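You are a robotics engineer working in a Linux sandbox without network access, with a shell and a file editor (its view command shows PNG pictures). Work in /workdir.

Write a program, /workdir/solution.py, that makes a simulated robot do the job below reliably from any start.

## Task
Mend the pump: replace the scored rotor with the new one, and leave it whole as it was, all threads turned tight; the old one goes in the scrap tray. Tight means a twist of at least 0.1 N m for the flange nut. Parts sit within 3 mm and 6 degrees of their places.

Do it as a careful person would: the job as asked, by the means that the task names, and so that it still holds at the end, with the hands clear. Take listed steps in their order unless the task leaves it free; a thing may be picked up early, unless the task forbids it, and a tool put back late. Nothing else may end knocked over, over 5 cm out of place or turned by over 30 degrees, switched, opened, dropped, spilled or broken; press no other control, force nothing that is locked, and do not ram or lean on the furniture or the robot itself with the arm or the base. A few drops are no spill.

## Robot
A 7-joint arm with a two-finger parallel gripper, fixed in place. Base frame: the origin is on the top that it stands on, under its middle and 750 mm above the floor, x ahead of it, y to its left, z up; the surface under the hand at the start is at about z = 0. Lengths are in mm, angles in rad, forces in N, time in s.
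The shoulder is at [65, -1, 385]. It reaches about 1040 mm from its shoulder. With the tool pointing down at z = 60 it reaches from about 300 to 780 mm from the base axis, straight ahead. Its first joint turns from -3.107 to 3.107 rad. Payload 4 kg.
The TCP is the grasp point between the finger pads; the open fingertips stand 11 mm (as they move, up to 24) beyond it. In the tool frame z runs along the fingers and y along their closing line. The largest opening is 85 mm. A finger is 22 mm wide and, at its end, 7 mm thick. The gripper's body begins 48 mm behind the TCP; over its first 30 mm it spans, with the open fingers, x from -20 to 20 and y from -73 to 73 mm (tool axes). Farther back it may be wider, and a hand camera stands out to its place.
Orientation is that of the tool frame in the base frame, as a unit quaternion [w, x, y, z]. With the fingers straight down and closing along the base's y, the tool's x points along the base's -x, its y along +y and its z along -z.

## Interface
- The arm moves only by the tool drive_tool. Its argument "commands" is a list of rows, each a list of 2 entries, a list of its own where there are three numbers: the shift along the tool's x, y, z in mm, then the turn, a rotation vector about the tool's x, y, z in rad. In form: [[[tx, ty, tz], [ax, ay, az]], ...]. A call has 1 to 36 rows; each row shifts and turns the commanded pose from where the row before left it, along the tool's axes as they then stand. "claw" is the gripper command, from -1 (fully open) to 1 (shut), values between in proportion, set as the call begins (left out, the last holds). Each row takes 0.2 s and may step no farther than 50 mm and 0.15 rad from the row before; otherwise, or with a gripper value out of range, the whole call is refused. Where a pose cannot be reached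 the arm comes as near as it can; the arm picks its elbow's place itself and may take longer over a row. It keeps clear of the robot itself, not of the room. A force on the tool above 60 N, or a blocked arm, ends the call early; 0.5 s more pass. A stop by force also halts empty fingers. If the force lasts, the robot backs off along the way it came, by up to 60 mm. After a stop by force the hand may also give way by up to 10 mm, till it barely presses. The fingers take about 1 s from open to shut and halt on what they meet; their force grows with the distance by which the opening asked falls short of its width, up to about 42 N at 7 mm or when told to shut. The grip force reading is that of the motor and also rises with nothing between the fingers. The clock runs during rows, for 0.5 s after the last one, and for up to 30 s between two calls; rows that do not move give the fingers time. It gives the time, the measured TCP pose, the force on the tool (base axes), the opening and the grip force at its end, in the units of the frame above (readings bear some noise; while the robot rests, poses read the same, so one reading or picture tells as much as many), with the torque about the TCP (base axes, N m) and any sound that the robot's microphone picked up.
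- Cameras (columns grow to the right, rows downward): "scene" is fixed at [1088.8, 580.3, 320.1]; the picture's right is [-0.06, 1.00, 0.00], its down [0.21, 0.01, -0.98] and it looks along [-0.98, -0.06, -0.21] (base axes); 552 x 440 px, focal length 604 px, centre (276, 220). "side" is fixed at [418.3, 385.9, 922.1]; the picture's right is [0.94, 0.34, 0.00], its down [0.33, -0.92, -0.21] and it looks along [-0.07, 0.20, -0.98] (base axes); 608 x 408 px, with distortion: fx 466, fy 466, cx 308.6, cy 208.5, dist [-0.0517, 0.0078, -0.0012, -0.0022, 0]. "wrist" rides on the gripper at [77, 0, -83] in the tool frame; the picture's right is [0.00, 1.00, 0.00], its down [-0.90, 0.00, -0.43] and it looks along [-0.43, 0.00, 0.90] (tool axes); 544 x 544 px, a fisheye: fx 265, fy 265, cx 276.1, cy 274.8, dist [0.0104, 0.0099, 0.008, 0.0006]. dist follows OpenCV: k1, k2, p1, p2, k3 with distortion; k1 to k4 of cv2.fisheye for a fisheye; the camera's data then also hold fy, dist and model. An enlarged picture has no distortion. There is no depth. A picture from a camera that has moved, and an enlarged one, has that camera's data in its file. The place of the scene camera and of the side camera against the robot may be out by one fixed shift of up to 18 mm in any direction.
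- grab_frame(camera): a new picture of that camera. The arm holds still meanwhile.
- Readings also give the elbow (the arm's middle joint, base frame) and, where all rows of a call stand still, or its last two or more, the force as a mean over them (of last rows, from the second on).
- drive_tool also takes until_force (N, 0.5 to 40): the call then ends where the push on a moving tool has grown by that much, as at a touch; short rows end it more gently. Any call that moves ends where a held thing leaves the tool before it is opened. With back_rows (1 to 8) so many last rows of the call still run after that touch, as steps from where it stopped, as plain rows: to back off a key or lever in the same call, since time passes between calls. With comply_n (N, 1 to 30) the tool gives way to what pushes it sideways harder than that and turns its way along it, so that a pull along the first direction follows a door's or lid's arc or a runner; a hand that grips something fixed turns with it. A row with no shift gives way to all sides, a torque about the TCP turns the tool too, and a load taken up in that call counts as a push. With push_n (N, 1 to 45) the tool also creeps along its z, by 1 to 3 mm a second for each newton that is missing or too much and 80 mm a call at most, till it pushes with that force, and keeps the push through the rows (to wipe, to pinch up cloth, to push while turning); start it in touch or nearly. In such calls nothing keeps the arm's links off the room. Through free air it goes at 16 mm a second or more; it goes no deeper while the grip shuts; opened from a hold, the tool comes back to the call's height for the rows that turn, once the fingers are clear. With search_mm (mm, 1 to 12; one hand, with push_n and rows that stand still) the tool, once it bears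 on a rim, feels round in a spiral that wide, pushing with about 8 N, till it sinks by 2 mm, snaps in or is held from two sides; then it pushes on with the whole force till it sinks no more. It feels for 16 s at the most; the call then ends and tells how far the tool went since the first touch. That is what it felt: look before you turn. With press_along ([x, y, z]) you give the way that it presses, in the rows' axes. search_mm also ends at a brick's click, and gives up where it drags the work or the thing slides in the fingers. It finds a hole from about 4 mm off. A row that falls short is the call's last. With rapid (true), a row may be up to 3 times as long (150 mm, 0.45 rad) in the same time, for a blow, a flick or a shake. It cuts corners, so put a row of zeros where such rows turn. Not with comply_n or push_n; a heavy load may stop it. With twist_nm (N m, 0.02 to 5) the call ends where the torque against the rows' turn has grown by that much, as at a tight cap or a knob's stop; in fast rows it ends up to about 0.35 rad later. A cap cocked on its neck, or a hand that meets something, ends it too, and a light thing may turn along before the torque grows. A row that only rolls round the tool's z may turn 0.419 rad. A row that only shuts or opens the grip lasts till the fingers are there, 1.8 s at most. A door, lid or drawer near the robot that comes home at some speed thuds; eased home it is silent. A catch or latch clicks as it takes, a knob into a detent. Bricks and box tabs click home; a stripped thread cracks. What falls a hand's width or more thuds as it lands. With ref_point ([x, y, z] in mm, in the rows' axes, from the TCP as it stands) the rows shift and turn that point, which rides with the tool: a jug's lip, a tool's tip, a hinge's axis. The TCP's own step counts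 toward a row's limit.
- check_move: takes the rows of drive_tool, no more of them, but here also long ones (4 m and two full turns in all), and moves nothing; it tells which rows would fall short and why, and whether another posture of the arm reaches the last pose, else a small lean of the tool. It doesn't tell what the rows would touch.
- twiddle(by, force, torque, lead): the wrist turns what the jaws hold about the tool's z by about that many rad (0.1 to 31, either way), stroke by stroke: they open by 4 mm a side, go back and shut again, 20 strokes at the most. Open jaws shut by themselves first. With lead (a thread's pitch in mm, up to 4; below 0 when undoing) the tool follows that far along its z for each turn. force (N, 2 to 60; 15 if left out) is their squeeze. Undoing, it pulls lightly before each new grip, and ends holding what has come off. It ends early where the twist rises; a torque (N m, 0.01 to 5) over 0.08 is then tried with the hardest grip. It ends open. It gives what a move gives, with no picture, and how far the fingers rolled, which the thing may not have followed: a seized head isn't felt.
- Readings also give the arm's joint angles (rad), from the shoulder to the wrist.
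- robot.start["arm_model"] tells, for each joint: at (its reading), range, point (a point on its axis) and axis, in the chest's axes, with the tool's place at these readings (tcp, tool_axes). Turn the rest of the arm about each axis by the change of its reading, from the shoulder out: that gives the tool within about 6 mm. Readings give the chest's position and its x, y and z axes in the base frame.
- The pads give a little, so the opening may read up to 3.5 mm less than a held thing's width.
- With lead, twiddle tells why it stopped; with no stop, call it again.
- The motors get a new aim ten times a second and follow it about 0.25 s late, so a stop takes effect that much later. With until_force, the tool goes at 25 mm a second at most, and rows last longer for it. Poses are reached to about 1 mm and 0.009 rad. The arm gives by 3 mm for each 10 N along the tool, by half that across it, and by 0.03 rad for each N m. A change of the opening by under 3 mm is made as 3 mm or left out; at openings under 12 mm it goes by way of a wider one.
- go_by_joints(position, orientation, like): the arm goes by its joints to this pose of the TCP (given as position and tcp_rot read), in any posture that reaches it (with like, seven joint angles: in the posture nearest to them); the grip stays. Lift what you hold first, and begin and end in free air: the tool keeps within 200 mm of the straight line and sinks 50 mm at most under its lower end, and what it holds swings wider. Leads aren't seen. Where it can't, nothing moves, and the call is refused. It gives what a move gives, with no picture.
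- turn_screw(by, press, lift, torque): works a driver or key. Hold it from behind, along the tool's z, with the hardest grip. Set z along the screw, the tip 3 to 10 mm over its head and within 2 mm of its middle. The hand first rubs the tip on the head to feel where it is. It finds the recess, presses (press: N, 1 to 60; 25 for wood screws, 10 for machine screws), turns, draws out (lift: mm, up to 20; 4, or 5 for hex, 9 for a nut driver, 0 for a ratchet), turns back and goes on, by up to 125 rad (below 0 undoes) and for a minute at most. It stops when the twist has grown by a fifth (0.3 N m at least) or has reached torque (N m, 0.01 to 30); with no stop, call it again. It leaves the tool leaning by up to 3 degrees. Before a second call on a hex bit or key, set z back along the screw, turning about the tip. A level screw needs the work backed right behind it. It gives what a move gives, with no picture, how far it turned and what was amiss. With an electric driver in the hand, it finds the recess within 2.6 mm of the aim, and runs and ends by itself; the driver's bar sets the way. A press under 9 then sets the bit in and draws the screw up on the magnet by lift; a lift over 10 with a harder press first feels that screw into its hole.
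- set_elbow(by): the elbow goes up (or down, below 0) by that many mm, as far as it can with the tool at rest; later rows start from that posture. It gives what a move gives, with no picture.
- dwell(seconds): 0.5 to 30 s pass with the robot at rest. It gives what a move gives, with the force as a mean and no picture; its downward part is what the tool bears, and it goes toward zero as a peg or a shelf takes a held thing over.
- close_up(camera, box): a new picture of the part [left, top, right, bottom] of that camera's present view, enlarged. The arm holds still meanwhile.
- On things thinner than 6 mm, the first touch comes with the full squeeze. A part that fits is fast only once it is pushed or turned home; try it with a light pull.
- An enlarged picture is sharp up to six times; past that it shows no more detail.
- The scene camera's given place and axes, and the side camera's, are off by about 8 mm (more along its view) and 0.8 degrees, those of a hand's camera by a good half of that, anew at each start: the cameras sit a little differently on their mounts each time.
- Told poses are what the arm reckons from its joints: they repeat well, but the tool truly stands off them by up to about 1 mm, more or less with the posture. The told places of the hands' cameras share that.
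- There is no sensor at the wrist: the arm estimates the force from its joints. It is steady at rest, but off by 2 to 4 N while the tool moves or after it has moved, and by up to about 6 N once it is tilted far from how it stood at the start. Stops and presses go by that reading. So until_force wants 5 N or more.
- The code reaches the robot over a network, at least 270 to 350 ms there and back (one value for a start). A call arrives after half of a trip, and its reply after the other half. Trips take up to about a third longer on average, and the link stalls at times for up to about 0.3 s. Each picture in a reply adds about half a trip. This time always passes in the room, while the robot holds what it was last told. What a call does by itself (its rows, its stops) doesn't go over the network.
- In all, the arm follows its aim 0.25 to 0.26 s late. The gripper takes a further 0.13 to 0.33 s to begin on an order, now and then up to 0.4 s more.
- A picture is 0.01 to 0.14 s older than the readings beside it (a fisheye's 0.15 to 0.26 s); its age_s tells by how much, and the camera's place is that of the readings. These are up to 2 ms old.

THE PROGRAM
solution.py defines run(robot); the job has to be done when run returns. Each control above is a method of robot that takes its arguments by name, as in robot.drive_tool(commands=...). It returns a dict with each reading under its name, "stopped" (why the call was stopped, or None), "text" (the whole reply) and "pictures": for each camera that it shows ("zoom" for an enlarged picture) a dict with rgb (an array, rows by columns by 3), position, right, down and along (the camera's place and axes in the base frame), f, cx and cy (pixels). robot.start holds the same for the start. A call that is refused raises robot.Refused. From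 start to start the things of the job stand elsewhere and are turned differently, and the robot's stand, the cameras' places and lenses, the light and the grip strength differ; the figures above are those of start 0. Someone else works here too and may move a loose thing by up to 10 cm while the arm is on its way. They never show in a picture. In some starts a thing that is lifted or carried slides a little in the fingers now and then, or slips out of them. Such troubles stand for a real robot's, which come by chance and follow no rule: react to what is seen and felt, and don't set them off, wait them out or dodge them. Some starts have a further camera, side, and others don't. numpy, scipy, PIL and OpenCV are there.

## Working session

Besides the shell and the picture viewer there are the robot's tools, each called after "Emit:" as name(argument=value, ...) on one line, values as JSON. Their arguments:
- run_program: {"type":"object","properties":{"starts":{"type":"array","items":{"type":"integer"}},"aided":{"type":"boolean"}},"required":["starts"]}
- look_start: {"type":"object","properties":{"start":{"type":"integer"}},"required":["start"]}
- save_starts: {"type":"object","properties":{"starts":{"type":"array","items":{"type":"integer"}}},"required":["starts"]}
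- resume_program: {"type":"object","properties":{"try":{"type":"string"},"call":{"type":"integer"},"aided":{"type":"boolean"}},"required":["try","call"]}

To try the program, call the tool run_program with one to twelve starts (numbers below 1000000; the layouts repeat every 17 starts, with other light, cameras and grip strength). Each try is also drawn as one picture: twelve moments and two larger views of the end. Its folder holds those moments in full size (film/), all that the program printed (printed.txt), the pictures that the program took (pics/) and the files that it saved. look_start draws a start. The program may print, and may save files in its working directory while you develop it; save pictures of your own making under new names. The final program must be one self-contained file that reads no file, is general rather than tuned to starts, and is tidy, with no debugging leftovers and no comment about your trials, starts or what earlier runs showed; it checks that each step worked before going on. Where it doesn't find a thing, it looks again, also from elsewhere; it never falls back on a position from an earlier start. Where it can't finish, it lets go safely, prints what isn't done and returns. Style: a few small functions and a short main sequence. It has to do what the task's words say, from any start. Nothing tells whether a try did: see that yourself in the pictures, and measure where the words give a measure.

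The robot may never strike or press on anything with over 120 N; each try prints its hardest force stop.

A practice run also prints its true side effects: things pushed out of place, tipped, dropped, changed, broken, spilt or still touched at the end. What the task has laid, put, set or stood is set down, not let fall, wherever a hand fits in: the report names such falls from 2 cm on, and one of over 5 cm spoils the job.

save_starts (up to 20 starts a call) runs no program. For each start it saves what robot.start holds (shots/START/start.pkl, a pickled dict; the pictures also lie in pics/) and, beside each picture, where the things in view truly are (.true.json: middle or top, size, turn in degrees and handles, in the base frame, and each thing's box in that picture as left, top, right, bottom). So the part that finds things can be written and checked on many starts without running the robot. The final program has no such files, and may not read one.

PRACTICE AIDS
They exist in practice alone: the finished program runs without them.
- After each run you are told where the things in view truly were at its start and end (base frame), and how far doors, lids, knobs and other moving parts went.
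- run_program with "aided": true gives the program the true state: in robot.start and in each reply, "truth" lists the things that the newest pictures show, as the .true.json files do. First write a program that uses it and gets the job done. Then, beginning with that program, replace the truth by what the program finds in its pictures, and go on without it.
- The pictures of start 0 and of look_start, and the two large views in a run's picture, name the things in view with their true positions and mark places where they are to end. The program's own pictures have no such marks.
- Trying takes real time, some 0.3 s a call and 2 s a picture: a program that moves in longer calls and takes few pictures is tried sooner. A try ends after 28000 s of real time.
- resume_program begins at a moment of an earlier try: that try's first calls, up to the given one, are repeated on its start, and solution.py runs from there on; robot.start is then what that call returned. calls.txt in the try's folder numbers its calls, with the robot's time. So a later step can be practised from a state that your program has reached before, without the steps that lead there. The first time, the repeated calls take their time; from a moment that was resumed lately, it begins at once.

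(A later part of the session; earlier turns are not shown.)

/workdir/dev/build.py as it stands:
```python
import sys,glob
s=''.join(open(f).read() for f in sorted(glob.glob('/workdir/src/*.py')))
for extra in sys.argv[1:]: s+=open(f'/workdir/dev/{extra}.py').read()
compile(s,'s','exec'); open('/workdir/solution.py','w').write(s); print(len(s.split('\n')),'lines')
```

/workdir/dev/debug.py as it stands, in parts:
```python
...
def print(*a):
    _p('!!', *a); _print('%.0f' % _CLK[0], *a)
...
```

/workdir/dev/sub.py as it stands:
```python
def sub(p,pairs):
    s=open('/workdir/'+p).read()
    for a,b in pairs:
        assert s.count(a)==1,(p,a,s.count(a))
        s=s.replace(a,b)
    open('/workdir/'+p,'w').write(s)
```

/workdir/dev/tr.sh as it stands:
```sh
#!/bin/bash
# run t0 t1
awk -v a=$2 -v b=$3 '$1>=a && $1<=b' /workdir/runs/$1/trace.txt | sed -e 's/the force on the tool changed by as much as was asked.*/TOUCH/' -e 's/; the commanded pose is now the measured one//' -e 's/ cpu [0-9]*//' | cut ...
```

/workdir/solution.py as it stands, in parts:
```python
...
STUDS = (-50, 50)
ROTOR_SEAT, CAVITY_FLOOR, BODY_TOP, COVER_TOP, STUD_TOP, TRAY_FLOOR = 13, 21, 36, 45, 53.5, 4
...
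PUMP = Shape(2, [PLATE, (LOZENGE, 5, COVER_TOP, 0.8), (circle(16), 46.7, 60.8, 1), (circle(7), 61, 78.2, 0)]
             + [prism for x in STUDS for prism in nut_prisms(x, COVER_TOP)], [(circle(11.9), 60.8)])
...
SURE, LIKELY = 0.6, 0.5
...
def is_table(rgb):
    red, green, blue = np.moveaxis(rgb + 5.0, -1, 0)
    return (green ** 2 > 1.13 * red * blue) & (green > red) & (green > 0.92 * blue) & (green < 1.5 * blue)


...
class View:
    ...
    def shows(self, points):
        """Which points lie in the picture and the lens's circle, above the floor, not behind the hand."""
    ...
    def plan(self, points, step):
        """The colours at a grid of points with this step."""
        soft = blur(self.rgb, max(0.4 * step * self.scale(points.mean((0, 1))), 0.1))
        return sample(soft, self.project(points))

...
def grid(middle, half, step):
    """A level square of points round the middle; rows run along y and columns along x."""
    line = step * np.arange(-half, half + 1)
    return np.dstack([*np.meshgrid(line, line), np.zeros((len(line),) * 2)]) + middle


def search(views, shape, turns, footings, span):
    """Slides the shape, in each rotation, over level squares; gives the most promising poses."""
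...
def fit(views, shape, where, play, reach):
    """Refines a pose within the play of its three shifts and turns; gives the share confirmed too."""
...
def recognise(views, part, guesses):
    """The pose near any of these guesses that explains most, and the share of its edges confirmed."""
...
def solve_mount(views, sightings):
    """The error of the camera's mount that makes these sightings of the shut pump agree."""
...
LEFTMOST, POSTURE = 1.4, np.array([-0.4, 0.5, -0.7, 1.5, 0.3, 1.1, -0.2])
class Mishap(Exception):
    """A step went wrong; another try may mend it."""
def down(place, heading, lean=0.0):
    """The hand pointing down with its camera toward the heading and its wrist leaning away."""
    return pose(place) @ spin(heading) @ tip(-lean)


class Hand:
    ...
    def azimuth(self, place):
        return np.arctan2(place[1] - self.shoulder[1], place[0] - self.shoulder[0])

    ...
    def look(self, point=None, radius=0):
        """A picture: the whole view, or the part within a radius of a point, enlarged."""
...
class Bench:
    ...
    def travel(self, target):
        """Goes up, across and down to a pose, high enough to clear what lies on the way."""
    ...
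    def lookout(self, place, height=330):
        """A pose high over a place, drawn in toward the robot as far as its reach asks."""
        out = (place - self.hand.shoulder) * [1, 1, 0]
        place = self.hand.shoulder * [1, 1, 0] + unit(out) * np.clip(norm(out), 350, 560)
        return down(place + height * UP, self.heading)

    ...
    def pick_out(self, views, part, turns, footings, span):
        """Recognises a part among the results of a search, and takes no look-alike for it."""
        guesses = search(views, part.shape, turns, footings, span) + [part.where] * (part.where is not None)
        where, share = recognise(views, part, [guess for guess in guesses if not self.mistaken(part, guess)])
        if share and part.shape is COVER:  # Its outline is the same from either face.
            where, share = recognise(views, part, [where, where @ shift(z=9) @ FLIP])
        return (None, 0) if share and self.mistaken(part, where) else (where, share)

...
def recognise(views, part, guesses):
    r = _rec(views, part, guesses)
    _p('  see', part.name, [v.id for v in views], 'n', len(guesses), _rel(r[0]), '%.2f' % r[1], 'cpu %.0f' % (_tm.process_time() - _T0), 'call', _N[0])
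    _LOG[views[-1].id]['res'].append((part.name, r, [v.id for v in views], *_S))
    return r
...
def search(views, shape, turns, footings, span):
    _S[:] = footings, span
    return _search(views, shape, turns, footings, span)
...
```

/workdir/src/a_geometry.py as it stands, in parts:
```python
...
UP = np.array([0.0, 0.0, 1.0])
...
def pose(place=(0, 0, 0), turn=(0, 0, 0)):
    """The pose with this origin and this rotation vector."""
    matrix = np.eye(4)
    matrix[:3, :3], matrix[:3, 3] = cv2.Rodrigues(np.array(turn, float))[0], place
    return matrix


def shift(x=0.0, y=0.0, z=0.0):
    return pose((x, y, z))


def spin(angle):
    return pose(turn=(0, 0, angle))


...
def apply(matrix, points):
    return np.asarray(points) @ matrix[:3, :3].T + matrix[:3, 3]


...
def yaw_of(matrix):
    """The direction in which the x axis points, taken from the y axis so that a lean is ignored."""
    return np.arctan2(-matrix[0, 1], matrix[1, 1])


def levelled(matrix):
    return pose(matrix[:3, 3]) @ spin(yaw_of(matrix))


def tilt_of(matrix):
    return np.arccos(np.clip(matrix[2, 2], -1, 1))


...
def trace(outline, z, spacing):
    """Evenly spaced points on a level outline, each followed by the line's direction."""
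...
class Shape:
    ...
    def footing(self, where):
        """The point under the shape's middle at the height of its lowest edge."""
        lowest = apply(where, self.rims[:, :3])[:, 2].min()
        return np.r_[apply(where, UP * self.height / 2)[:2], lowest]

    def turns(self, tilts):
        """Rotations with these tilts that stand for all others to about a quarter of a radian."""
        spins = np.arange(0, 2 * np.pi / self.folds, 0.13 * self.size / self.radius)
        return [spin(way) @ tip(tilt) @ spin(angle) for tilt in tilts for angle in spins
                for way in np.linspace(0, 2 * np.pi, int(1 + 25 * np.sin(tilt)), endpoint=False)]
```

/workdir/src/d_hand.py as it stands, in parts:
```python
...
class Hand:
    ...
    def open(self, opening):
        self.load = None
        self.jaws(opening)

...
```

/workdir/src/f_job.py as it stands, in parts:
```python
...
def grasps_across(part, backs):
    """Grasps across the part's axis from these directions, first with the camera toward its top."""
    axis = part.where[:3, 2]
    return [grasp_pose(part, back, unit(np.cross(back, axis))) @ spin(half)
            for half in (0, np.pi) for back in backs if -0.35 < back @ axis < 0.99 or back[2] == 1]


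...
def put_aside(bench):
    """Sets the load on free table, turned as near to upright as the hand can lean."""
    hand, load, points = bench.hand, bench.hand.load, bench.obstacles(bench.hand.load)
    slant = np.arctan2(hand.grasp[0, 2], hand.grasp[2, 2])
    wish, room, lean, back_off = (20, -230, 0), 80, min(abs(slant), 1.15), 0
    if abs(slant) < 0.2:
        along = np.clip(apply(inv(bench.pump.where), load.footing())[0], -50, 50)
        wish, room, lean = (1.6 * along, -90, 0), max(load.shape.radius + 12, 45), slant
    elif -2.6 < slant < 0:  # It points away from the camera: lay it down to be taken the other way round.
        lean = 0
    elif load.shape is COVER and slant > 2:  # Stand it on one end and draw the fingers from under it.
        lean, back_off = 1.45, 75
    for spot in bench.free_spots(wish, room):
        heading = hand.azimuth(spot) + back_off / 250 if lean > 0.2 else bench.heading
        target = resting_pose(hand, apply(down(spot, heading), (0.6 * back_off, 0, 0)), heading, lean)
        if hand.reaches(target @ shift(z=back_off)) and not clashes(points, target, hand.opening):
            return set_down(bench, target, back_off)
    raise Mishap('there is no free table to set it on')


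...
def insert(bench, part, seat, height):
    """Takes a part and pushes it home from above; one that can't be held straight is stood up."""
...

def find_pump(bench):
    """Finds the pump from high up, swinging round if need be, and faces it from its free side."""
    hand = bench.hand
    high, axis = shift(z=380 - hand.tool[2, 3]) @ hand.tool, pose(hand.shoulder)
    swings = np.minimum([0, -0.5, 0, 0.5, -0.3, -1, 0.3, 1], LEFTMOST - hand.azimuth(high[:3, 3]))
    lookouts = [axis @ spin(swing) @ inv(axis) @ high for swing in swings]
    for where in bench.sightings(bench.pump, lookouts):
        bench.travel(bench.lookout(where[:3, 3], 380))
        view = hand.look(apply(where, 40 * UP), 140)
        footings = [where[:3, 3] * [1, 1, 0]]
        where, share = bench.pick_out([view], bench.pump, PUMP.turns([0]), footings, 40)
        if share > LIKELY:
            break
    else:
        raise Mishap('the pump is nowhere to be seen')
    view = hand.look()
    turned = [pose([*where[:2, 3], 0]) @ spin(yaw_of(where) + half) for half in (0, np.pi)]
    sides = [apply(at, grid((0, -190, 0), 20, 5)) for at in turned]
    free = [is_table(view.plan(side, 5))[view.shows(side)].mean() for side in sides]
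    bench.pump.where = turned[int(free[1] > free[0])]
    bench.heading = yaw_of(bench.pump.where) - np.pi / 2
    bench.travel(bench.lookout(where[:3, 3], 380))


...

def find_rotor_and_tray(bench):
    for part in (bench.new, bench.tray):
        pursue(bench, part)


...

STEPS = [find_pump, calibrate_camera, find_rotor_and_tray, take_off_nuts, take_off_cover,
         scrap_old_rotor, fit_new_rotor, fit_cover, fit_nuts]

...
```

```bash
cd /workdir; dev/tr.sh 049_start1127 820 900 170; echo; dev/tr.sh 049_start3001 780 880 170; echo; dev/tr.sh 049_start3004 930 1260 150 | grep -v "  see"
```

```text
821   see new rotor [63, 64] n 6 [0.1 -0.2 13.8 y60.1 t0.3] 0.80 call 292
821 DONE new rotor call 292
830   see cover [65, 66] n 18 [-2.6 -124.4 0.2 y0.0 t0.1] 0.89 call 298
830   see cover [65, 66] n 2 [-2.6 -124.4 0.2 y0.0 t0.1] 0.89 call 298
830   plan [-2.6 -124.4 35.7 y-90.0 t0.0] in part [0.0 -0.0 35.5 y-90.0 t0.0] call 298
840    call 303 [1.6 -124.2 45.2 y-90.0 t1.2] F [0.4, -1.4, 2.7] w 46.0 0.0 stopped in row 7: TOUCH
840 !! cover: the fingers met something on the way down
850   see cover [68, 69] n 40 [29.7 -144.8 -0.3 y-0.2 t0.2] 0.80 call 311
850   see cover [68, 69] n 2 [29.8 -144.8 -0.4 y-0.3 t0.2] 0.79 call 311
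860   see cover [70, 71] n 18 [29.7 -144.9 -0.2 y-0.2 t0.1] 0.91 call 317
860   see cover [70, 71] n 2 [29.7 -144.9 -0.2 y-0.2 t0.1] 0.91 call 317
860   plan [29.7 -144.9 35.3 y-90.2 t0.0] in part [0.0 0.0 35.5 y-90.0 t0.0] call 317
873   shut 31.9 23.4 [0.0, 1.0, -0.4] [28.8 -144.6 35.1 y-90.4 t0.1]
873  hold cover [0.3 0.8 -35.3 y90.3 t0.1] w 31.9 23.4 call 323
881   see cover [73] n 19 [-0.3 -0.2 80.2 y1.2 t0.2] 0.88 call 328
881   grasp [0.1 0.5 -38.7 y91.6 t0.1]

784   see outer ring [57] n 7 [-2.8 0.2 35.0 y-51.5 t0.0] 0.84 call 258
792   see new rotor [58, 59] n 6 [-167.3 -73.9 -0.2 y138.8 t0.1] 0.81 call 264
792   plan [-167.3 -73.9 56.8 y-71.2 t0.0] in part [0.0 0.0 57.0 y150.0 t0.0] call 264
806   shut 0.0 15.2 [-0.4, 2.1, 0.4] [-167.6 -74.6 56.2 y-71.4 t0.2]
807 !! new rotor: the fingers missed it
818   see new rotor [61, 62] n 77 [-133.6 -4.9 11.7 y170.0 t94.5] 0.40 call 280
818   see new rotor [61, 62] n 195 [-133.6 -4.9 11.6 y170.0 t94.5] 0.40 call 280
856   see new rotor [63, 64] n 6 None 0.00 call 286
865   see new rotor [66] n 56 [-117.1 -145.6 0.2 y14.8 t0.2] 0.58 call 292
879   see new rotor [67, 68] n 6 [-117.1 -144.9 0.3 y74.8 t0.2] 0.81 call 299

940   shut 12.9 45.0 [-0.4, 0.4, -0.2] [-81.8 -93.4 26.8 y-90.0 t0.1]
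940  hold nut 1 [0.2 0.0 -28.1 y-149.9 t0.1] w 12.9 45.0 call 328
944    call 330 [-66.2 -47.9 89.0 y-90.0 t0.1] F [-0.5, 1.6, -1.1] w 0.0 36.3 stopped in row 4: the held thing left the tool []
944 !! nut 1: it slipped out of the fingers
982   plan [-52.8 -70.9 31.0 y-104.5 t1.3] in part [-5.2 3.0 -20.7 y-30.0 t180.0] call 344
995   shut 17.2 45.0 [0.4, 1.3, 0.6] [-52.1 -70.4 31.3 y-104.6 t1.3]
995  hold nut 1 [-5.3 -0.6 -21.0 y-30.0 t179.9] w 17.2 45.0 call 351
1009    call 356 [-1.1 -228.1 24.3 y-3.3 t66.4] F [-0.6, -1.6, 0.4] w 17.2 44.9 stopped in row 12: TOUCH
1024  UNWIND [0.574, 0.457, -0.129, 1.522, 0.059, 1.171, -1.501] call 361
1065   plan [26.6 -232.2 26.2 y1.7 t0.0] in part [-10.6 18.5 9.1 y-60.2 t102.9] call 375
1080   shut 14.8 45.0 [-1.3, 2.3, -1.0] [26.3 -232.6 25.7 y2.1 t0.1]
1080  hold nut 1 [-13.3 0.4 -18.3 y-21.7 t102.9] w 14.8 45.0 call 382
1092    call 387 [-70.5 -188.4 25.4 y0.9 t65.7] F [-1.1, -3.5, -0.8] w 14.8 44.6 stopped in row 10: TOUCH
1117  UNWIND [0.574, 0.447, -0.129, 1.539, 0.058, 1.154, -1.506] call 391
1159   plan [-60.3 -188.2 26.9 y-93.1 t0.0] in part [0.0 -0.0 28.3 y-90.0 t0.0] call 405
1172   shut 12.9 45.0 [-0.7, 1.1, -0.6] [-60.1 -187.8 27.1 y-93.2 t0.3]
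1172  hold nut 1 [0.5 -0.2 -28.5 y90.2 t0.3] w 12.9 45.0 call 412
1181   grasp [2.3 -0.4 -26.1 y90.0 t0.6]
1184 !! nut 1: it is off the axis of the fingers
1194    call 423 [-80.9 -92.0 25.7 y-89.7 t0.4] F [0.2, 1.1, 0.3] w 12.9 44.8 stopped in row 10: TOUCH
1237   plan [-81.2 -93.9 27.0 y-89.7 t0.0] in part [0.0 0.0 28.3 y-30.0 t0.0] call 438
1248   shut 12.9 44.5 [-1.8, 0.3, -1.8] [-81.1 -93.6 26.4 y-89.7 t0.3]
1248  hold nut 1 [0.1 -0.0 -27.7 y30.0 t0.3] w 12.9 44.5 call 444
1256   grasp [0.3 -0.3 -27.2 y29.9 t0.2]
```

```bash
cd /workdir; python3 - <<'EOF'
import glob,re
n=0
for f in sorted(glob.glob('runs/0*/trace.txt')):
    xs=[(float(m[1]),float(m[2]),float(m[3])) for m in re.finditer(r'see scrap tray \[[^\]]*\] n \d+ \[(\S+) (\S+) [^\]]*\] (\S+)',open(f).read())]
    xs=[x for x in xs if x[2]>0.6]
    if xs:
        n+=1
        if any(abs(x[0]-200)>6 or abs(x[1]-20)>6 for x in xs): print(f,xs)
print(n)
EOF
awk 'length>110{print FILENAME": "FNR": "length}' src/*.py
```

```text
runs/016_start12/trace.txt [(199.4, 19.8, 0.92), (200.0, 19.5, 0.69), (199.3, 18.9, 0.95), (202.7, 21.6, 0.74), (199.8, 29.2, 0.78), (202.0, 21.8, 0.62), (200.9, 33.0, 0.86)]
runs/016_start2/trace.txt [(200.4, 19.5, 0.89), (200.2, 19.7, 0.95), (183.1, 32.7, 0.81), (195.4, 32.6, 0.83)]
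runs/016_start7/trace.txt [(201.0, 21.2, 0.94), (201.0, 20.8, 0.84), (198.7, 30.3, 0.79), (205.7, 35.0, 0.63), (196.2, 31.5, 0.82)]
67
src/f_job.py: 210: 112
```

```bash
cd /workdir; cat > /tmp/ed8.py <<'EOF'
import sys,re; sys.path.insert(0,'/workdir/dev')
from sub import sub
s=open('/workdir/src/f_job.py').read()
a=s.index('def find_pump(bench):'); b=s.index('def find_rotor_and_tray(bench):')
new='''def face_pump(bench, guess):
    """Looks down on the pump and turns the hand to work from its free side."""
    hand, pump = bench.hand, bench.pump
    bench.travel(bench.lookout(guess[:3, 3], 380))
    view = hand.look(apply(guess, 40 * UP), 140)
    where, share = bench.pick_out([view], pump, PUMP.turns([0]), [guess[:3, 3] * [1, 1, 0]], 40)
    if share < LIKELY:
        raise Mishap('it is not where it seemed to be')
    view = hand.look()
    turned = [on_table(where) @ spin(half) for half in (0, np.pi)]
    sides = [apply(at, grid((0, -190, 0), 20, 5)) for at in turned]
    free = [is_table(view.plan(side, 5))[view.shows(side)].mean() for side in sides]
    pump.where = turned[int(free[1] > free[0])]
    bench.heading = yaw_of(pump.where) - np.pi / 2
    bench.travel(bench.lookout(where[:3, 3], 380))


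def calibrate_camera(bench):
    """Looks at the pump from several poses, to learn its true pose and the camera's."""
    hand, pump, views, sightings = bench.hand, bench.pump, [], []
    stations = [(-40, 260, 0), (0, 200, 2.8), (0, 125, 2.8), (0, 125, 1.4), (45, 125, 0), (-45, 125, 0)]
    for before, (x, z, turn) in enumerate(stations):
        bench.travel(down(apply(pump.where, (x, 0, z)), bench.heading + turn))
        view = hand.look(apply(pump.where, 40 * UP), 110)
        footings = [pump.footing() + level * UP for level in (-10, 0, 10)]
        where, share = recognise([view], pump, search([view], PUMP, [pump.where], footings, 30))
        if share > SURE:
            views.append(view)
            sightings.append(where)
            pump.where = on_table(where)
        if len(views) < before:
            raise Mishap('it cannot be made out from near')
    for _ in range(3):
        mount, where, spread = solve_mount(views, sightings)
        sightings = [fit([view], PUMP, where, (5, 5, 5, 0.005, 0.005, 0.05), 2).where for view in views]
    if spread > 1:
        raise Mishap('the looks at it do not agree')
    hand.mount, pump.where, bench.heading = mount, where, yaw_of(where) - np.pi / 2


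def find_pump(bench):
    """Seeks the pump from high up, swinging round if need be, and makes sure of it from near."""
    hand, pump = bench.hand, bench.pump
    high, axis = shift(z=380 - hand.tool[2, 3]) @ hand.tool, pose(hand.shoulder)
    swings = np.minimum([0, -0.5, 0, 0.5, -0.3, -1, 0.3, 1], LEFTMOST - hand.azimuth(high[:3, 3]))
    for guess in bench.sightings(pump, [axis @ spin(swing) @ inv(axis) @ high for swing in swings]):
        try:
            face_pump(bench, guess)
            calibrate_camera(bench)
            break
        except Mishap as mishap:
            print(f'{pump.name}: {mishap}')
    else:
        raise Mishap('the pump is nowhere to be seen')
    bench.cover.where, bench.old.where = pump.where @ shift(z=BODY_TOP), pump.where @ shift(z=ROTOR_SEAT)
    for nut, x in zip(bench.nuts, STUDS):
        nut.where = pump.where @ shift(x, 0, COVER_TOP)


'''
open('/workdir/src/f_job.py','w').write(s[:a]+new+s[b:])
sub('src/f_job.py',[
('''STEPS = [find_pump, calibrate_camera, find_rotor_and_tray, take_off_nuts, take_off_cover,
         scrap_old_rotor, fit_new_rotor, fit_cover, fit_nuts]''','''STEPS = [find_pump, find_rotor_and_tray, take_off_nuts, take_off_cover, scrap_old_rotor,
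         fit_new_rotor, fit_cover, fit_nuts]'''),
("if -0.35 < back @ axis < 0.99 or back[2] == 1]","if back is UP or -0.35 < back @ axis < 0.99]"),
("    wish, room, lean, back_off = (20, -230, 0), 80, min(abs(slant), 1.15), 0\n","    wish, room, lean, skew, back_off = (20, -230, 0), 80, min(abs(slant), 1.15), 0, 0\n"),
("        lean, back_off = 1.45, 75\n","        lean, skew, back_off = 1.45, 0.3, 75\n"),
("hand.azimuth(spot) + back_off / 250 if","hand.azimuth(spot) + skew if"),
])
sub('src/a_geometry.py',[('''def tilt_of(matrix):''','''def on_table(matrix):
    return shift(z=-matrix[2, 3]) @ levelled(matrix)


def tilt_of(matrix):''')])
EOF
python3 /tmp/ed8.py; cat > dev/early.py <<'EOF'


STEPS[2:] = []
EOF
python3 dev/build.py debug early; python3 -m pyflakes solution.py 2>/dev/null | head
```

```text
1293 lines
```

Emit:
run_program(starts=[3010,3011,3012,3013,3014,3015,3016,3017,3018,3019,3020,3021], aided=true)

```text
start 3010: the program ran to its end; ended at 121 s after 69 calls; force stops 0; side effects: none; picture: runs/054_start3010/film.png
truly, at the start (base frame, mm): new rotor middle [500.0, 443.0, 33.0], turned 1.0 degrees; pump cover middle [325.0, 537.0, 49.0], turned 45.0 degrees; flange nut middle [290.0, 502.0, 51.0], turned 45.0 degrees; flange nut middle [361.0, 573.0, 51.0], turned 45.0 degrees; scored rotor middle [325.0, 537.0, 46.0], turned 45.0 degrees; pump scrap top [452.0, 693.0, 4.0], turned 45.0 degrees; leaflet middle [135.0, 592.0, 133.0], turned 43.0 degrees; red flat connector middle [-3.0, 258.0, 8.0], turned -45.0 degrees; blue flat connector middle [32.0, 223.0, 8.0], turned -45.0 degrees; yellow flat connector middle [67.0, 188.0, 8.0], turned -45.0 degrees; hook-up chart middle [-363.0, 321.0, 158.0],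 turned 45.0 degrees
truly, at the end (base frame, mm): new rotor middle [500.0, 443.0, 33.0], turned 1.0 degrees; pump cover middle [325.0, 537.0, 49.0], turned 45.0 degrees; flange nut middle [290.0, 502.0, 51.0], turned 45.0 degrees; flange nut middle [361.0, 573.0, 51.0], turned 45.0 degrees; scored rotor middle [325.0, 537.0, 46.0], turned 45.0 degrees; pump scrap top [452.0, 693.0, 4.0], turned 45.0 degrees; scrap tray middle [452.0, 693.0, 16.0], turned 45.0 degrees; leaflet middle [135.0, 592.0, 133.0], turned 43.0 degrees; bolt middle [622.0, 863.0, 9.0], turned 45.0 degrees
117 The pump is mended.
cpu 11

start 3011: the program ran to its end; ended at 110 s after 63 calls; force stops 0; side effects: none; picture: runs/054_start3011/film.png
truly, at the start (base frame, mm): new rotor middle [272.0, 414.0, 33.0], turned -110.0 degrees; pump cover middle [325.0, 537.0, 49.0], turned 45.0 degrees; flange nut middle [290.0, 502.0, 51.0], turned 45.0 degrees; flange nut middle [361.0, 573.0, 51.0], turned 45.0 degrees; scored rotor middle [325.0, 537.0, 46.0], turned 45.0 degrees; pump scrap top [452.0, 693.0, 4.0], turned 45.0 degrees; red flat connector middle [-3.0, 258.0, 8.0], turned -45.0 degrees; blue flat connector middle [32.0, 223.0, 8.0], turned -45.0 degrees; hook-up chart middle [-363.0, 321.0, 158.0], turned 45.0 degrees; yellow flat connector middle [67.0, 188.0, 8.0], turned -45.0 degrees; leaflet middle [137.0, 753.0, 133.0], turned 48.0 degrees
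truly, at the end (base frame, mm): new rotor middle [272.0, 414.0, 33.0], turned -110.0 degrees; pump cover middle [325.0, 537.0, 49.0], turned 45.0 degrees; flange nut middle [290.0, 502.0, 51.0], turned 45.0 degrees; flange nut middle [361.0, 573.0, 51.0], turned 45.0 degrees; scored rotor middle [325.0, 537.0, 46.0], turned 45.0 degrees; pump scrap top [452.0, 693.0, 4.0], turned 45.0 degrees; scrap tray middle [452.0, 693.0, 16.0], turned 45.0 degrees; leaflet middle [137.0, 753.0, 133.0], turned 48.0 degrees; bolt middle [622.0, 863.0, 9.0], turned 45.0 degrees
107 The pump is mended.
cpu 9

start 3012: the program ran to its end; ended at 102 s after 60 calls; force stops 0; side effects: none; picture: runs/054_start3012/film.png
truly, at the start (base frame, mm): new rotor middle [102.0, 463.0, 33.0], turned -82.0 degrees; pump cover middle [290.0, 502.0, 49.0], turned 45.0 degrees; flange nut middle [255.0, 467.0, 51.0], turned 45.0 degrees; flange nut middle [325.0, 537.0, 51.0], turned 45.0 degrees; scored rotor middle [290.0, 502.0, 46.0], turned 45.0 degrees; pump scrap top [417.0, 658.0, 4.0], turned 45.0 degrees; scrap tray middle [417.0, 658.0, 16.0], turned 45.0 degrees
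truly, at the end (base frame, mm): new rotor middle [102.0, 463.0, 33.0], turned -82.0 degrees; pump cover middle [290.0, 502.0, 49.0], turned 45.0 degrees; flange nut middle [255.0, 467.0, 51.0], turned 45.0 degrees; flange nut middle [325.0, 537.0, 51.0], turned 45.0 degrees; scored rotor middle [290.0, 502.0, 46.0], turned 45.0 degrees; pump scrap top [417.0, 658.0, 4.0], turned 45.0 degrees; scrap tray middle [417.0, 658.0, 16.0], turned 45.0 degrees; leaflet middle [57.0, 627.0, 133.0], turned 44.0 degrees; bolt middle [587.0, 827.0, 9.0], turned 45.0 degrees
99 The pump is mended.
cpu 9

start 3013: the program ran to its end; ended at 106 s after 63 calls; force stops 0; side effects: none; picture: runs/054_start3013/film.png
truly, at the start (base frame, mm): new rotor middle [110.0, 438.0, 33.0], turned 69.0 degrees; pump cover middle [325.0, 537.0, 49.0], turned 45.0 degrees; flange nut middle [290.0, 502.0, 51.0], turned 45.0 degrees; flange nut middle [361.0, 573.0, 51.0], turned 45.0 degrees; scored rotor middle [325.0, 537.0, 46.0], turned 45.0 degrees; pump scrap top [452.0, 693.0, 4.0], turned 45.0 degrees; leaflet middle [149.0, 712.0, 133.0], turned 42.0 degrees; red flat connector middle [-3.0, 258.0, 8.0], turned -45.0 degrees; hook-up chart middle [-363.0, 321.0, 158.0], turned 45.0 degrees; blue flat connector middle [32.0, 223.0, 8.0], turned -45.0 degrees; yellow flat connector middle [67.0, 188.0, 8.0], turned -45.0 degrees
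truly, at the end (base frame, mm): new rotor middle [110.0, 438.0, 33.0], turned 69.0 degrees; pump cover middle [325.0, 537.0, 49.0], turned 45.0 degrees; flange nut middle [290.0, 502.0, 51.0], turned 45.0 degrees; flange nut middle [361.0, 573.0, 51.0], turned 45.0 degrees; scored rotor middle [325.0, 537.0, 46.0], turned 45.0 degrees; pump scrap top [452.0, 693.0, 4.0], turned 45.0 degrees; scrap tray middle [452.0, 693.0, 16.0], turned 45.0 degrees; leaflet middle [149.0, 712.0, 133.0], turned 42.0 degrees; bolt middle [622.0, 863.0, 9.0], turned 45.0 degrees
103 The pump is mended.
cpu 10

start 3014: the program ran to its end; ended at 108 s after 61 calls; force stops 0; side effects: none; picture: runs/054_start3014/film.png
truly, at the start (base frame, mm): new rotor middle [110.0, 388.0, 33.0], turned -45.0 degrees; pump cover middle [325.0, 537.0, 49.0], turned 45.0 degrees; flange nut middle [290.0, 502.0, 51.0], turned 45.0 degrees; flange nut middle [361.0, 573.0, 51.0], turned 45.0 degrees; scored rotor middle [325.0, 537.0, 46.0], turned 45.0 degrees; pump scrap top [452.0, 693.0, 4.0], turned 45.0 degrees; red flat connector middle [-3.0, 258.0, 8.0], turned -45.0 degrees; leaflet middle [123.0, 673.0, 133.0], turned 35.0 degrees; blue flat connector middle [32.0, 223.0, 8.0], turned -45.0 degrees; yellow flat connector middle [67.0, 188.0, 8.0], turned -45.0 degrees; hook-up chart middle [-363.0, 321.0, 158.0], turned 45.0 degrees
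truly, at the end (base frame, mm): new rotor middle [110.0, 388.0, 33.0], turned -45.0 degrees; pump cover middle [325.0, 537.0, 49.0], turned 45.0 degrees; flange nut middle [290.0, 502.0, 51.0], turned 45.0 degrees; flange nut middle [361.0, 573.0, 51.0], turned 45.0 degrees; scored rotor middle [325.0, 537.0, 46.0], turned 45.0 degrees; pump scrap top [452.0, 693.0, 4.0], turned 45.0 degrees; scrap tray middle [452.0, 693.0, 16.0], turned 45.0 degrees; leaflet middle [123.0, 673.0, 133.0], turned 35.0 degrees; bolt middle [622.0, 863.0, 9.0], turned 45.0 degrees
104 The pump is mended.
cpu 9

start 3015: the program ran to its end; ended at 104 s after 61 calls; force stops 0; side effects: none; picture: runs/054_start3015/film.png
truly, at the start (base frame, mm): new rotor middle [169.0, 354.0, 33.0], turned -97.0 degrees; pump cover middle [325.0, 537.0, 49.0], turned 45.0 degrees; flange nut middle [290.0, 502.0, 51.0], turned 45.0 degrees; flange nut middle [361.0, 573.0, 51.0], turned 45.0 degrees; scored rotor middle [325.0, 537.0, 46.0], turned 45.0 degrees; pump scrap top [453.0, 693.0, 4.0], turned 45.0 degrees; red flat connector middle [-3.0, 258.0, 8.0], turned -45.0 degrees; blue flat connector middle [32.0, 223.0, 8.0], turned -45.0 degrees; yellow flat connector middle [68.0, 188.0, 8.0], turned -45.0 degrees; leaflet middle [130.0, 728.0, 133.0], turned 34.0 degrees; hook-up chart middle [-363.0, 321.0, 158.0], turned 45.0 degrees
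truly, at the end (base frame, mm): new rotor middle [169.0, 354.0, 33.0], turned -97.0 degrees; pump cover middle [325.0, 537.0, 49.0], turned 45.0 degrees; flange nut middle [290.0, 502.0, 51.0], turned 45.0 degrees; flange nut middle [361.0, 573.0, 51.0], turned 45.0 degrees; scored rotor middle [325.0, 537.0, 46.0], turned 45.0 degrees; pump scrap top [453.0, 693.0, 4.0], turned 45.0 degrees; scrap tray middle [453.0, 693.0, 16.0], turned 45.0 degrees; leaflet middle [130.0, 728.0, 133.0], turned 34.0 degrees; bolt middle [622.0, 863.0, 9.0], turned 45.0 degrees
100 The pump is mended.
cpu 9

start 3016: the program ran to its end; ended at 105 s after 60 calls; force stops 0; side effects: none; picture: runs/054_start3016/film.png
truly, at the start (base frame, mm): new rotor middle [221.0, 330.0, 33.0], turned 117.0 degrees; pump cover middle [255.0, 537.0, 49.0], turned 45.0 degrees; flange nut middle [219.0, 502.0, 51.0], turned 45.0 degrees; flange nut middle [290.0, 573.0, 51.0], turned 45.0 degrees; scored rotor middle [255.0, 537.0, 46.0], turned 45.0 degrees; pump scrap top [382.0, 693.0, 4.0], turned 45.0 degrees; yellow flat connector middle [-3.0, 188.0, 8.0], turned -45.0 degrees; blue flat connector middle [-39.0, 223.0, 8.0], turned -45.0 degrees
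truly, at the end (base frame, mm): new rotor middle [221.0, 330.0, 33.0], turned 117.0 degrees; pump cover middle [255.0, 537.0, 49.0], turned 45.0 degrees; flange nut middle [219.0, 502.0, 51.0], turned 45.0 degrees; flange nut middle [290.0, 573.0, 51.0], turned 45.0 degrees; scored rotor middle [255.0, 537.0, 46.0], turned 45.0 degrees; pump scrap top [382.0, 693.0, 4.0], turned 45.0 degrees; scrap tray middle [382.0, 693.0, 16.0], turned 45.0 degrees; leaflet middle [106.0, 783.0, 133.0], turned 47.0 degrees; bolt middle [552.0, 863.0, 9.0], turned 45.0 degrees
102 The pump is mended.
cpu 9

start 3017: the program ran to its end; ended at 98 s after 59 calls; force stops 0; side effects: none; picture: runs/054_start3017/film.png
truly, at the start (base frame, mm): new rotor middle [-4.0, 427.0, 33.0], turned -153.0 degrees; pump cover middle [219.0, 502.0, 49.0], turned 45.0 degrees; flange nut middle [184.0, 467.0, 51.0], turned 45.0 degrees; flange nut middle [255.0, 537.0, 51.0], turned 45.0 degrees; scored rotor middle [219.0, 502.0, 46.0], turned 45.0 degrees; pump scrap top [346.0, 658.0, 4.0], turned 45.0 degrees
truly, at the end (base frame, mm): new rotor middle [-4.0, 427.0, 33.0], turned -153.0 degrees; pump cover middle [219.0, 502.0, 49.0], turned 45.0 degrees; flange nut middle [184.0, 467.0, 51.0], turned 45.0 degrees; flange nut middle [255.0, 537.0, 51.0], turned 45.0 degrees; scored rotor middle [219.0, 502.0, 46.0], turned 45.0 degrees; pump scrap top [346.0, 658.0, 4.0], turned 45.0 degrees; scrap tray middle [346.0, 658.0, 16.0], turned 45.0 degrees; leaflet middle [113.0, 773.0, 133.0], turned 58.0 degrees; bolt middle [516.0, 827.0, 9.0], turned 45.0 degrees
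95 The pump is mended.
cpu 9

start 3018: the program ran to its end; ended at 105 s after 60 calls; force stops 0; side effects: none; picture: runs/054_start3018/film.png
truly, at the start (base frame, mm): new rotor middle [189.0, 367.0, 33.0], turned 4.0 degrees; pump cover middle [254.0, 537.0, 49.0], turned 45.0 degrees; flange nut middle [219.0, 502.0, 51.0], turned 45.0 degrees; flange nut middle [290.0, 573.0, 51.0], turned 45.0 degrees; scored rotor middle [254.0, 537.0, 46.0], turned 45.0 degrees; pump scrap top [382.0, 693.0, 4.0], turned 45.0 degrees; leaflet middle [88.0, 716.0, 133.0], turned 35.0 degrees; yellow flat connector middle [-3.0, 188.0, 8.0], turned -45.0 degrees; blue flat connector middle [-39.0, 223.0, 8.0], turned -45.0 degrees; red flat connector middle [-74.0, 258.0, 8.0], turned -45.0 degrees; scrap tray middle [382.0, 693.0, 16.0], turned 45.0 degrees
truly, at the end (base frame, mm): new rotor middle [189.0, 367.0, 33.0], turned 4.0 degrees; pump cover middle [254.0, 537.0, 49.0], turned 45.0 degrees; flange nut middle [219.0, 502.0, 51.0], turned 45.0 degrees; flange nut middle [290.0, 573.0, 51.0], turned 45.0 degrees; scored rotor middle [254.0, 537.0, 46.0], turned 45.0 degrees; pump scrap top [382.0, 693.0, 4.0], turned 45.0 degrees; scrap tray middle [382.0, 693.0, 16.0], turned 45.0 degrees; leaflet middle [88.0, 716.0, 133.0], turned 35.0 degrees; bolt middle [551.0, 863.0, 9.0], turned 45.0 degrees
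102 The pump is mended.
cpu 9

start 3019: the program ran to its end; ended at 104 s after 61 calls; force stops 0; side effects: none; picture: runs/054_start3019/film.png
truly, at the start (base frame, mm): new rotor middle [304.0, 598.0, 33.0], turned -160.0 degrees; pump cover middle [361.0, 502.0, 49.0], turned 45.0 degrees; flange nut middle [325.0, 467.0, 51.0], turned 45.0 degrees; flange nut middle [396.0, 537.0, 51.0], turned 45.0 degrees; scored rotor middle [361.0, 502.0, 46.0], turned 45.0 degrees; pump scrap top [488.0, 658.0, 4.0], turned 45.0 degrees
truly, at the end (base frame, mm): new rotor middle [304.0, 598.0, 33.0], turned -160.0 degrees; pump cover middle [361.0, 502.0, 49.0], turned 45.0 degrees; flange nut middle [325.0, 467.0, 51.0], turned 45.0 degrees; flange nut middle [396.0, 537.0, 51.0], turned 45.0 degrees; scored rotor middle [361.0, 502.0, 46.0], turned 45.0 degrees; pump scrap top [488.0, 658.0, 4.0], turned 45.0 degrees; scrap tray middle [488.0, 658.0, 16.0], turned 45.0 degrees; leaflet middle [209.0, 725.0, 133.0], turned 43.0 degrees; bolt middle [657.0, 827.0, 9.0], turned 45.0 degrees
100 The pump is mended.
cpu 9

start 3020: the program ran to its end; ended at 120 s after 74 calls; force stops 0; side effects: none; picture: runs/054_start3020/film.png
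truly, at the start (base frame, mm): new rotor middle [297.0, 353.0, 33.0], turned -99.0 degrees; pump cover middle [510.0, 250.0, 49.0], turned 0.0 degrees; flange nut middle [460.0, 250.0, 51.0], turned 0.0 degrees; flange nut middle [560.0, 250.0, 51.0], turned 0.0 degrees; scored rotor middle [510.0, 250.0, 46.0], turned 0.0 degrees; pump scrap top [710.0, 270.0, 4.0], turned 0.0 degrees; red flat connector middle [81.0, 285.0, 8.0], turned -90.0 degrees; leaflet middle [600.0, 467.0, 133.0], turned -2.0 degrees; blue flat connector middle [81.0, 235.0, 8.0], turned -90.0 degrees; hook-up chart middle [-130.0, 584.0, 158.0], turned 0.0 degrees; yellow flat connector middle [81.0, 185.0, 8.0], turned -90.0 degrees
truly, at the end (base frame, mm): new rotor middle [297.0, 353.0, 33.0], turned -99.0 degrees; pump cover middle [510.0, 250.0, 49.0], turned 0.0 degrees; flange nut middle [460.0, 250.0, 51.0], turned 0.0 degrees; flange nut middle [560.0, 250.0, 51.0], turned 0.0 degrees; scored rotor middle [510.0, 250.0, 46.0], turned 0.0 degrees; pump scrap top [710.0, 270.0, 4.0], turned 0.0 degrees; scrap tray middle [710.0, 270.0, 16.0], turned 0.0 degrees; leaflet middle [600.0, 467.0, 133.0], turned -2.0 degrees; bolt middle [950.0, 270.0, 9.0], turned 0.0 degrees
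117 The pump is mended.
cpu 14

start 3021: the program ran to its end; ended at 106 s after 61 calls; force stops 0; side effects: none; picture: runs/054_start3021/film.png
truly, at the start (base frame, mm): new rotor middle [240.0, 575.0, 33.0], turned 82.0 degrees; pump cover middle [361.0, 573.0, 49.0], turned 45.0 degrees; flange nut middle [325.0, 537.0, 51.0], turned 45.0 degrees; flange nut middle [396.0, 608.0, 51.0], turned 45.0 degrees; scored rotor middle [361.0, 573.0, 46.0], turned 45.0 degrees; pump scrap top [488.0, 728.0, 4.0], turned 45.0 degrees; red flat connector middle [32.0, 294.0, 8.0], turned -45.0 degrees; leaflet middle [130.0, 724.0, 133.0], turned 35.0 degrees; blue flat connector middle [67.0, 258.0, 8.0], turned -45.0 degrees; hook-up chart middle [-328.0, 356.0, 158.0], turned 45.0 degrees; yellow flat connector middle [103.0, 223.0, 8.0], turned -45.0 degrees
truly, at the end (base frame, mm): new rotor middle [240.0, 575.0, 33.0], turned 82.0 degrees; pump cover middle [361.0, 573.0, 49.0], turned 45.0 degrees; flange nut middle [325.0, 537.0, 51.0], turned 45.0 degrees; flange nut middle [396.0, 608.0, 51.0], turned 45.0 degrees; scored rotor middle [361.0, 573.0, 46.0], turned 45.0 degrees; pump scrap top [488.0, 728.0, 4.0], turned 45.0 degrees; scrap tray middle [488.0, 728.0, 16.0], turned 45.0 degrees; leaflet middle [130.0, 724.0, 133.0], turned 35.0 degrees; bolt middle [657.0, 898.0, 9.0], turned 45.0 degrees
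103 The pump is mended.
cpu 9
```

```bash
cd /workdir; cat > dev/early.sh <<'EOF'
#!/bin/bash
for r in /workdir/runs/$1_start*; do echo "$(basename $r) $(grep ' see ' $r/trace.txt | awk '{for(i=1;i<=NF;i++) if($i=="cpu") printf "%s%s ", substr($3,1,2), $(i-1)}') $(grep mount $r/trace.txt | tail -1 | awk '{print "spread", $NF}') $(grep '!!' $r/trace.txt | cut -c1-80 | tr '\n' ' ')"; done
EOF
chmod +x dev/early.sh; dev/early.sh 054
```

```text
054_start3010 pu0.20 pu0.15 pu0.16 pu0.79 pu0.83 pu0.76 pu0.77 pu0.72 pu0.76 pu0.78 pu0.85 ne0.72 ne0.76 sc0.71 sc0.95  spread 0.28 117 !! The pump is mended. 
054_start3011 pu0.73 pu0.77 pu0.75 pu0.69 pu0.65 pu0.77 pu0.75 pu0.74 ne0.57 ne0.73 sc0.66 sc0.93  spread 0.33 107 !! The pump is mended. 
054_start3012 pu0.78 pu0.78 pu0.74 pu0.71 pu0.67 pu0.72 pu0.78 pu0.81 ne0.78 ne0.80 sc0.78 sc0.92  spread 0.32 99 !! The pump is mended. 
054_start3013 pu0.19 pu0.64 pu0.77 pu0.72 pu0.67 pu0.63 pu0.77 pu0.69 pu0.73 ne0.74 ne0.79 sc0.72 sc0.97  spread 0.28 103 !! The pump is mended. 
054_start3014 pu0.80 pu0.81 pu0.78 pu0.72 pu0.70 pu0.79 pu0.79 pu0.76 ne0.75 ne0.81 sc0.71 sc0.93  spread 0.23 104 !! The pump is mended. 
054_start3015 pu0.78 pu0.77 pu0.77 pu0.75 pu0.70 pu0.79 pu0.79 pu0.80 ne0.73 ne0.78 sc0.77 sc0.92  spread 0.30 100 !! The pump is mended. 
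054_start3016 pu0.71 pu0.79 pu0.75 pu0.72 pu0.67 pu0.74 pu0.79 pu0.78 ne0.60 ne0.68 sc0.69 sc0.90  spread 0.26 102 !! The pump is mended. 
054_start3017 pu0.69 pu0.80 pu0.73 pu0.72 pu0.67 pu0.72 pu0.82 pu0.71 ne0.75 ne0.79 sc0.72 sc0.80  spread 0.32 95 !! The pump is mended. 
054_start3018 pu0.76 pu0.80 pu0.79 pu0.75 pu0.72 pu0.81 pu0.81 pu0.85 ne0.62 ne0.82 sc0.81 sc0.93  spread 0.28 102 !! The pump is mended. 
054_start3019 pu0.79 pu0.81 pu0.78 pu0.74 pu0.73 pu0.77 pu0.78 pu0.76 ne0.74 ne0.83 sc0.78 sc0.95  spread 0.23 100 !! The pump is mended. 
054_start3020 pu0.31 pu0.12 pu0.39 pu0.27 pu0.20 pu0.16 pu0.79 pu0.78 pu0.78 pu0.75 pu0.71 pu0.79 pu0.83 pu0.76 ne0.80 ne0.81 sc0.76 sc0.81  spread 0.35 117 !! The pump is mended. 
054_start3021 pu0.78 pu0.79 pu0.79 pu0.74 pu0.71 pu0.76 pu0.78 pu0.80 ne0.72 ne0.84 sc0.70 sc0.94  spread 0.29 103 !! The pump is mended. 
```

```bash
cd /workdir; ls; ls src dev; wc -l src/*.py; awk 'length>110 {print FILENAME": "FNR}' src/*.py
```

```text
dev
pics
runs
shots
solution.py
src
start0
dev:
L.py
a.png
aided1.py
b.png
bench.py
bench2.py
bench3.py
build.py
c.png
core.py
debug.py
drop.py
early.py
early.sh
heldlog.py
lib0.py
m_scene0.png
m_scene1.png
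m_side0.png
m_side1.png
m_wrist0.png
m_wrist1.png
mkresume.py
mont.py
mounts.pkl
post.py
replay.py
resume.py
show.py
src_bak_029
src_bak_035
src_bak_049
sub.py
t1.py
t10.py
t11.py
t12.py
t2.py
t3.py
t4.py
t5.py
t6.py
t7.py
t8.py
t9.py
tr.sh
u1.py
u2.py
u3.py
u4.py
u5.py
v0.py
w1.py
w2.py
w3.py
w4.py
w5.py
w6.py
w7.py
w8.py
w9.py

src:
a_geometry.py
b_parts.py
c_vision.py
d_hand.py
e_bench.py
f_job.py
  167 src/a_geometry.py
   78 src/b_parts.py
  234 src/c_vision.py
  164 src/d_hand.py
  175 src/e_bench.py
  400 src/f_job.py
 1218 total
```

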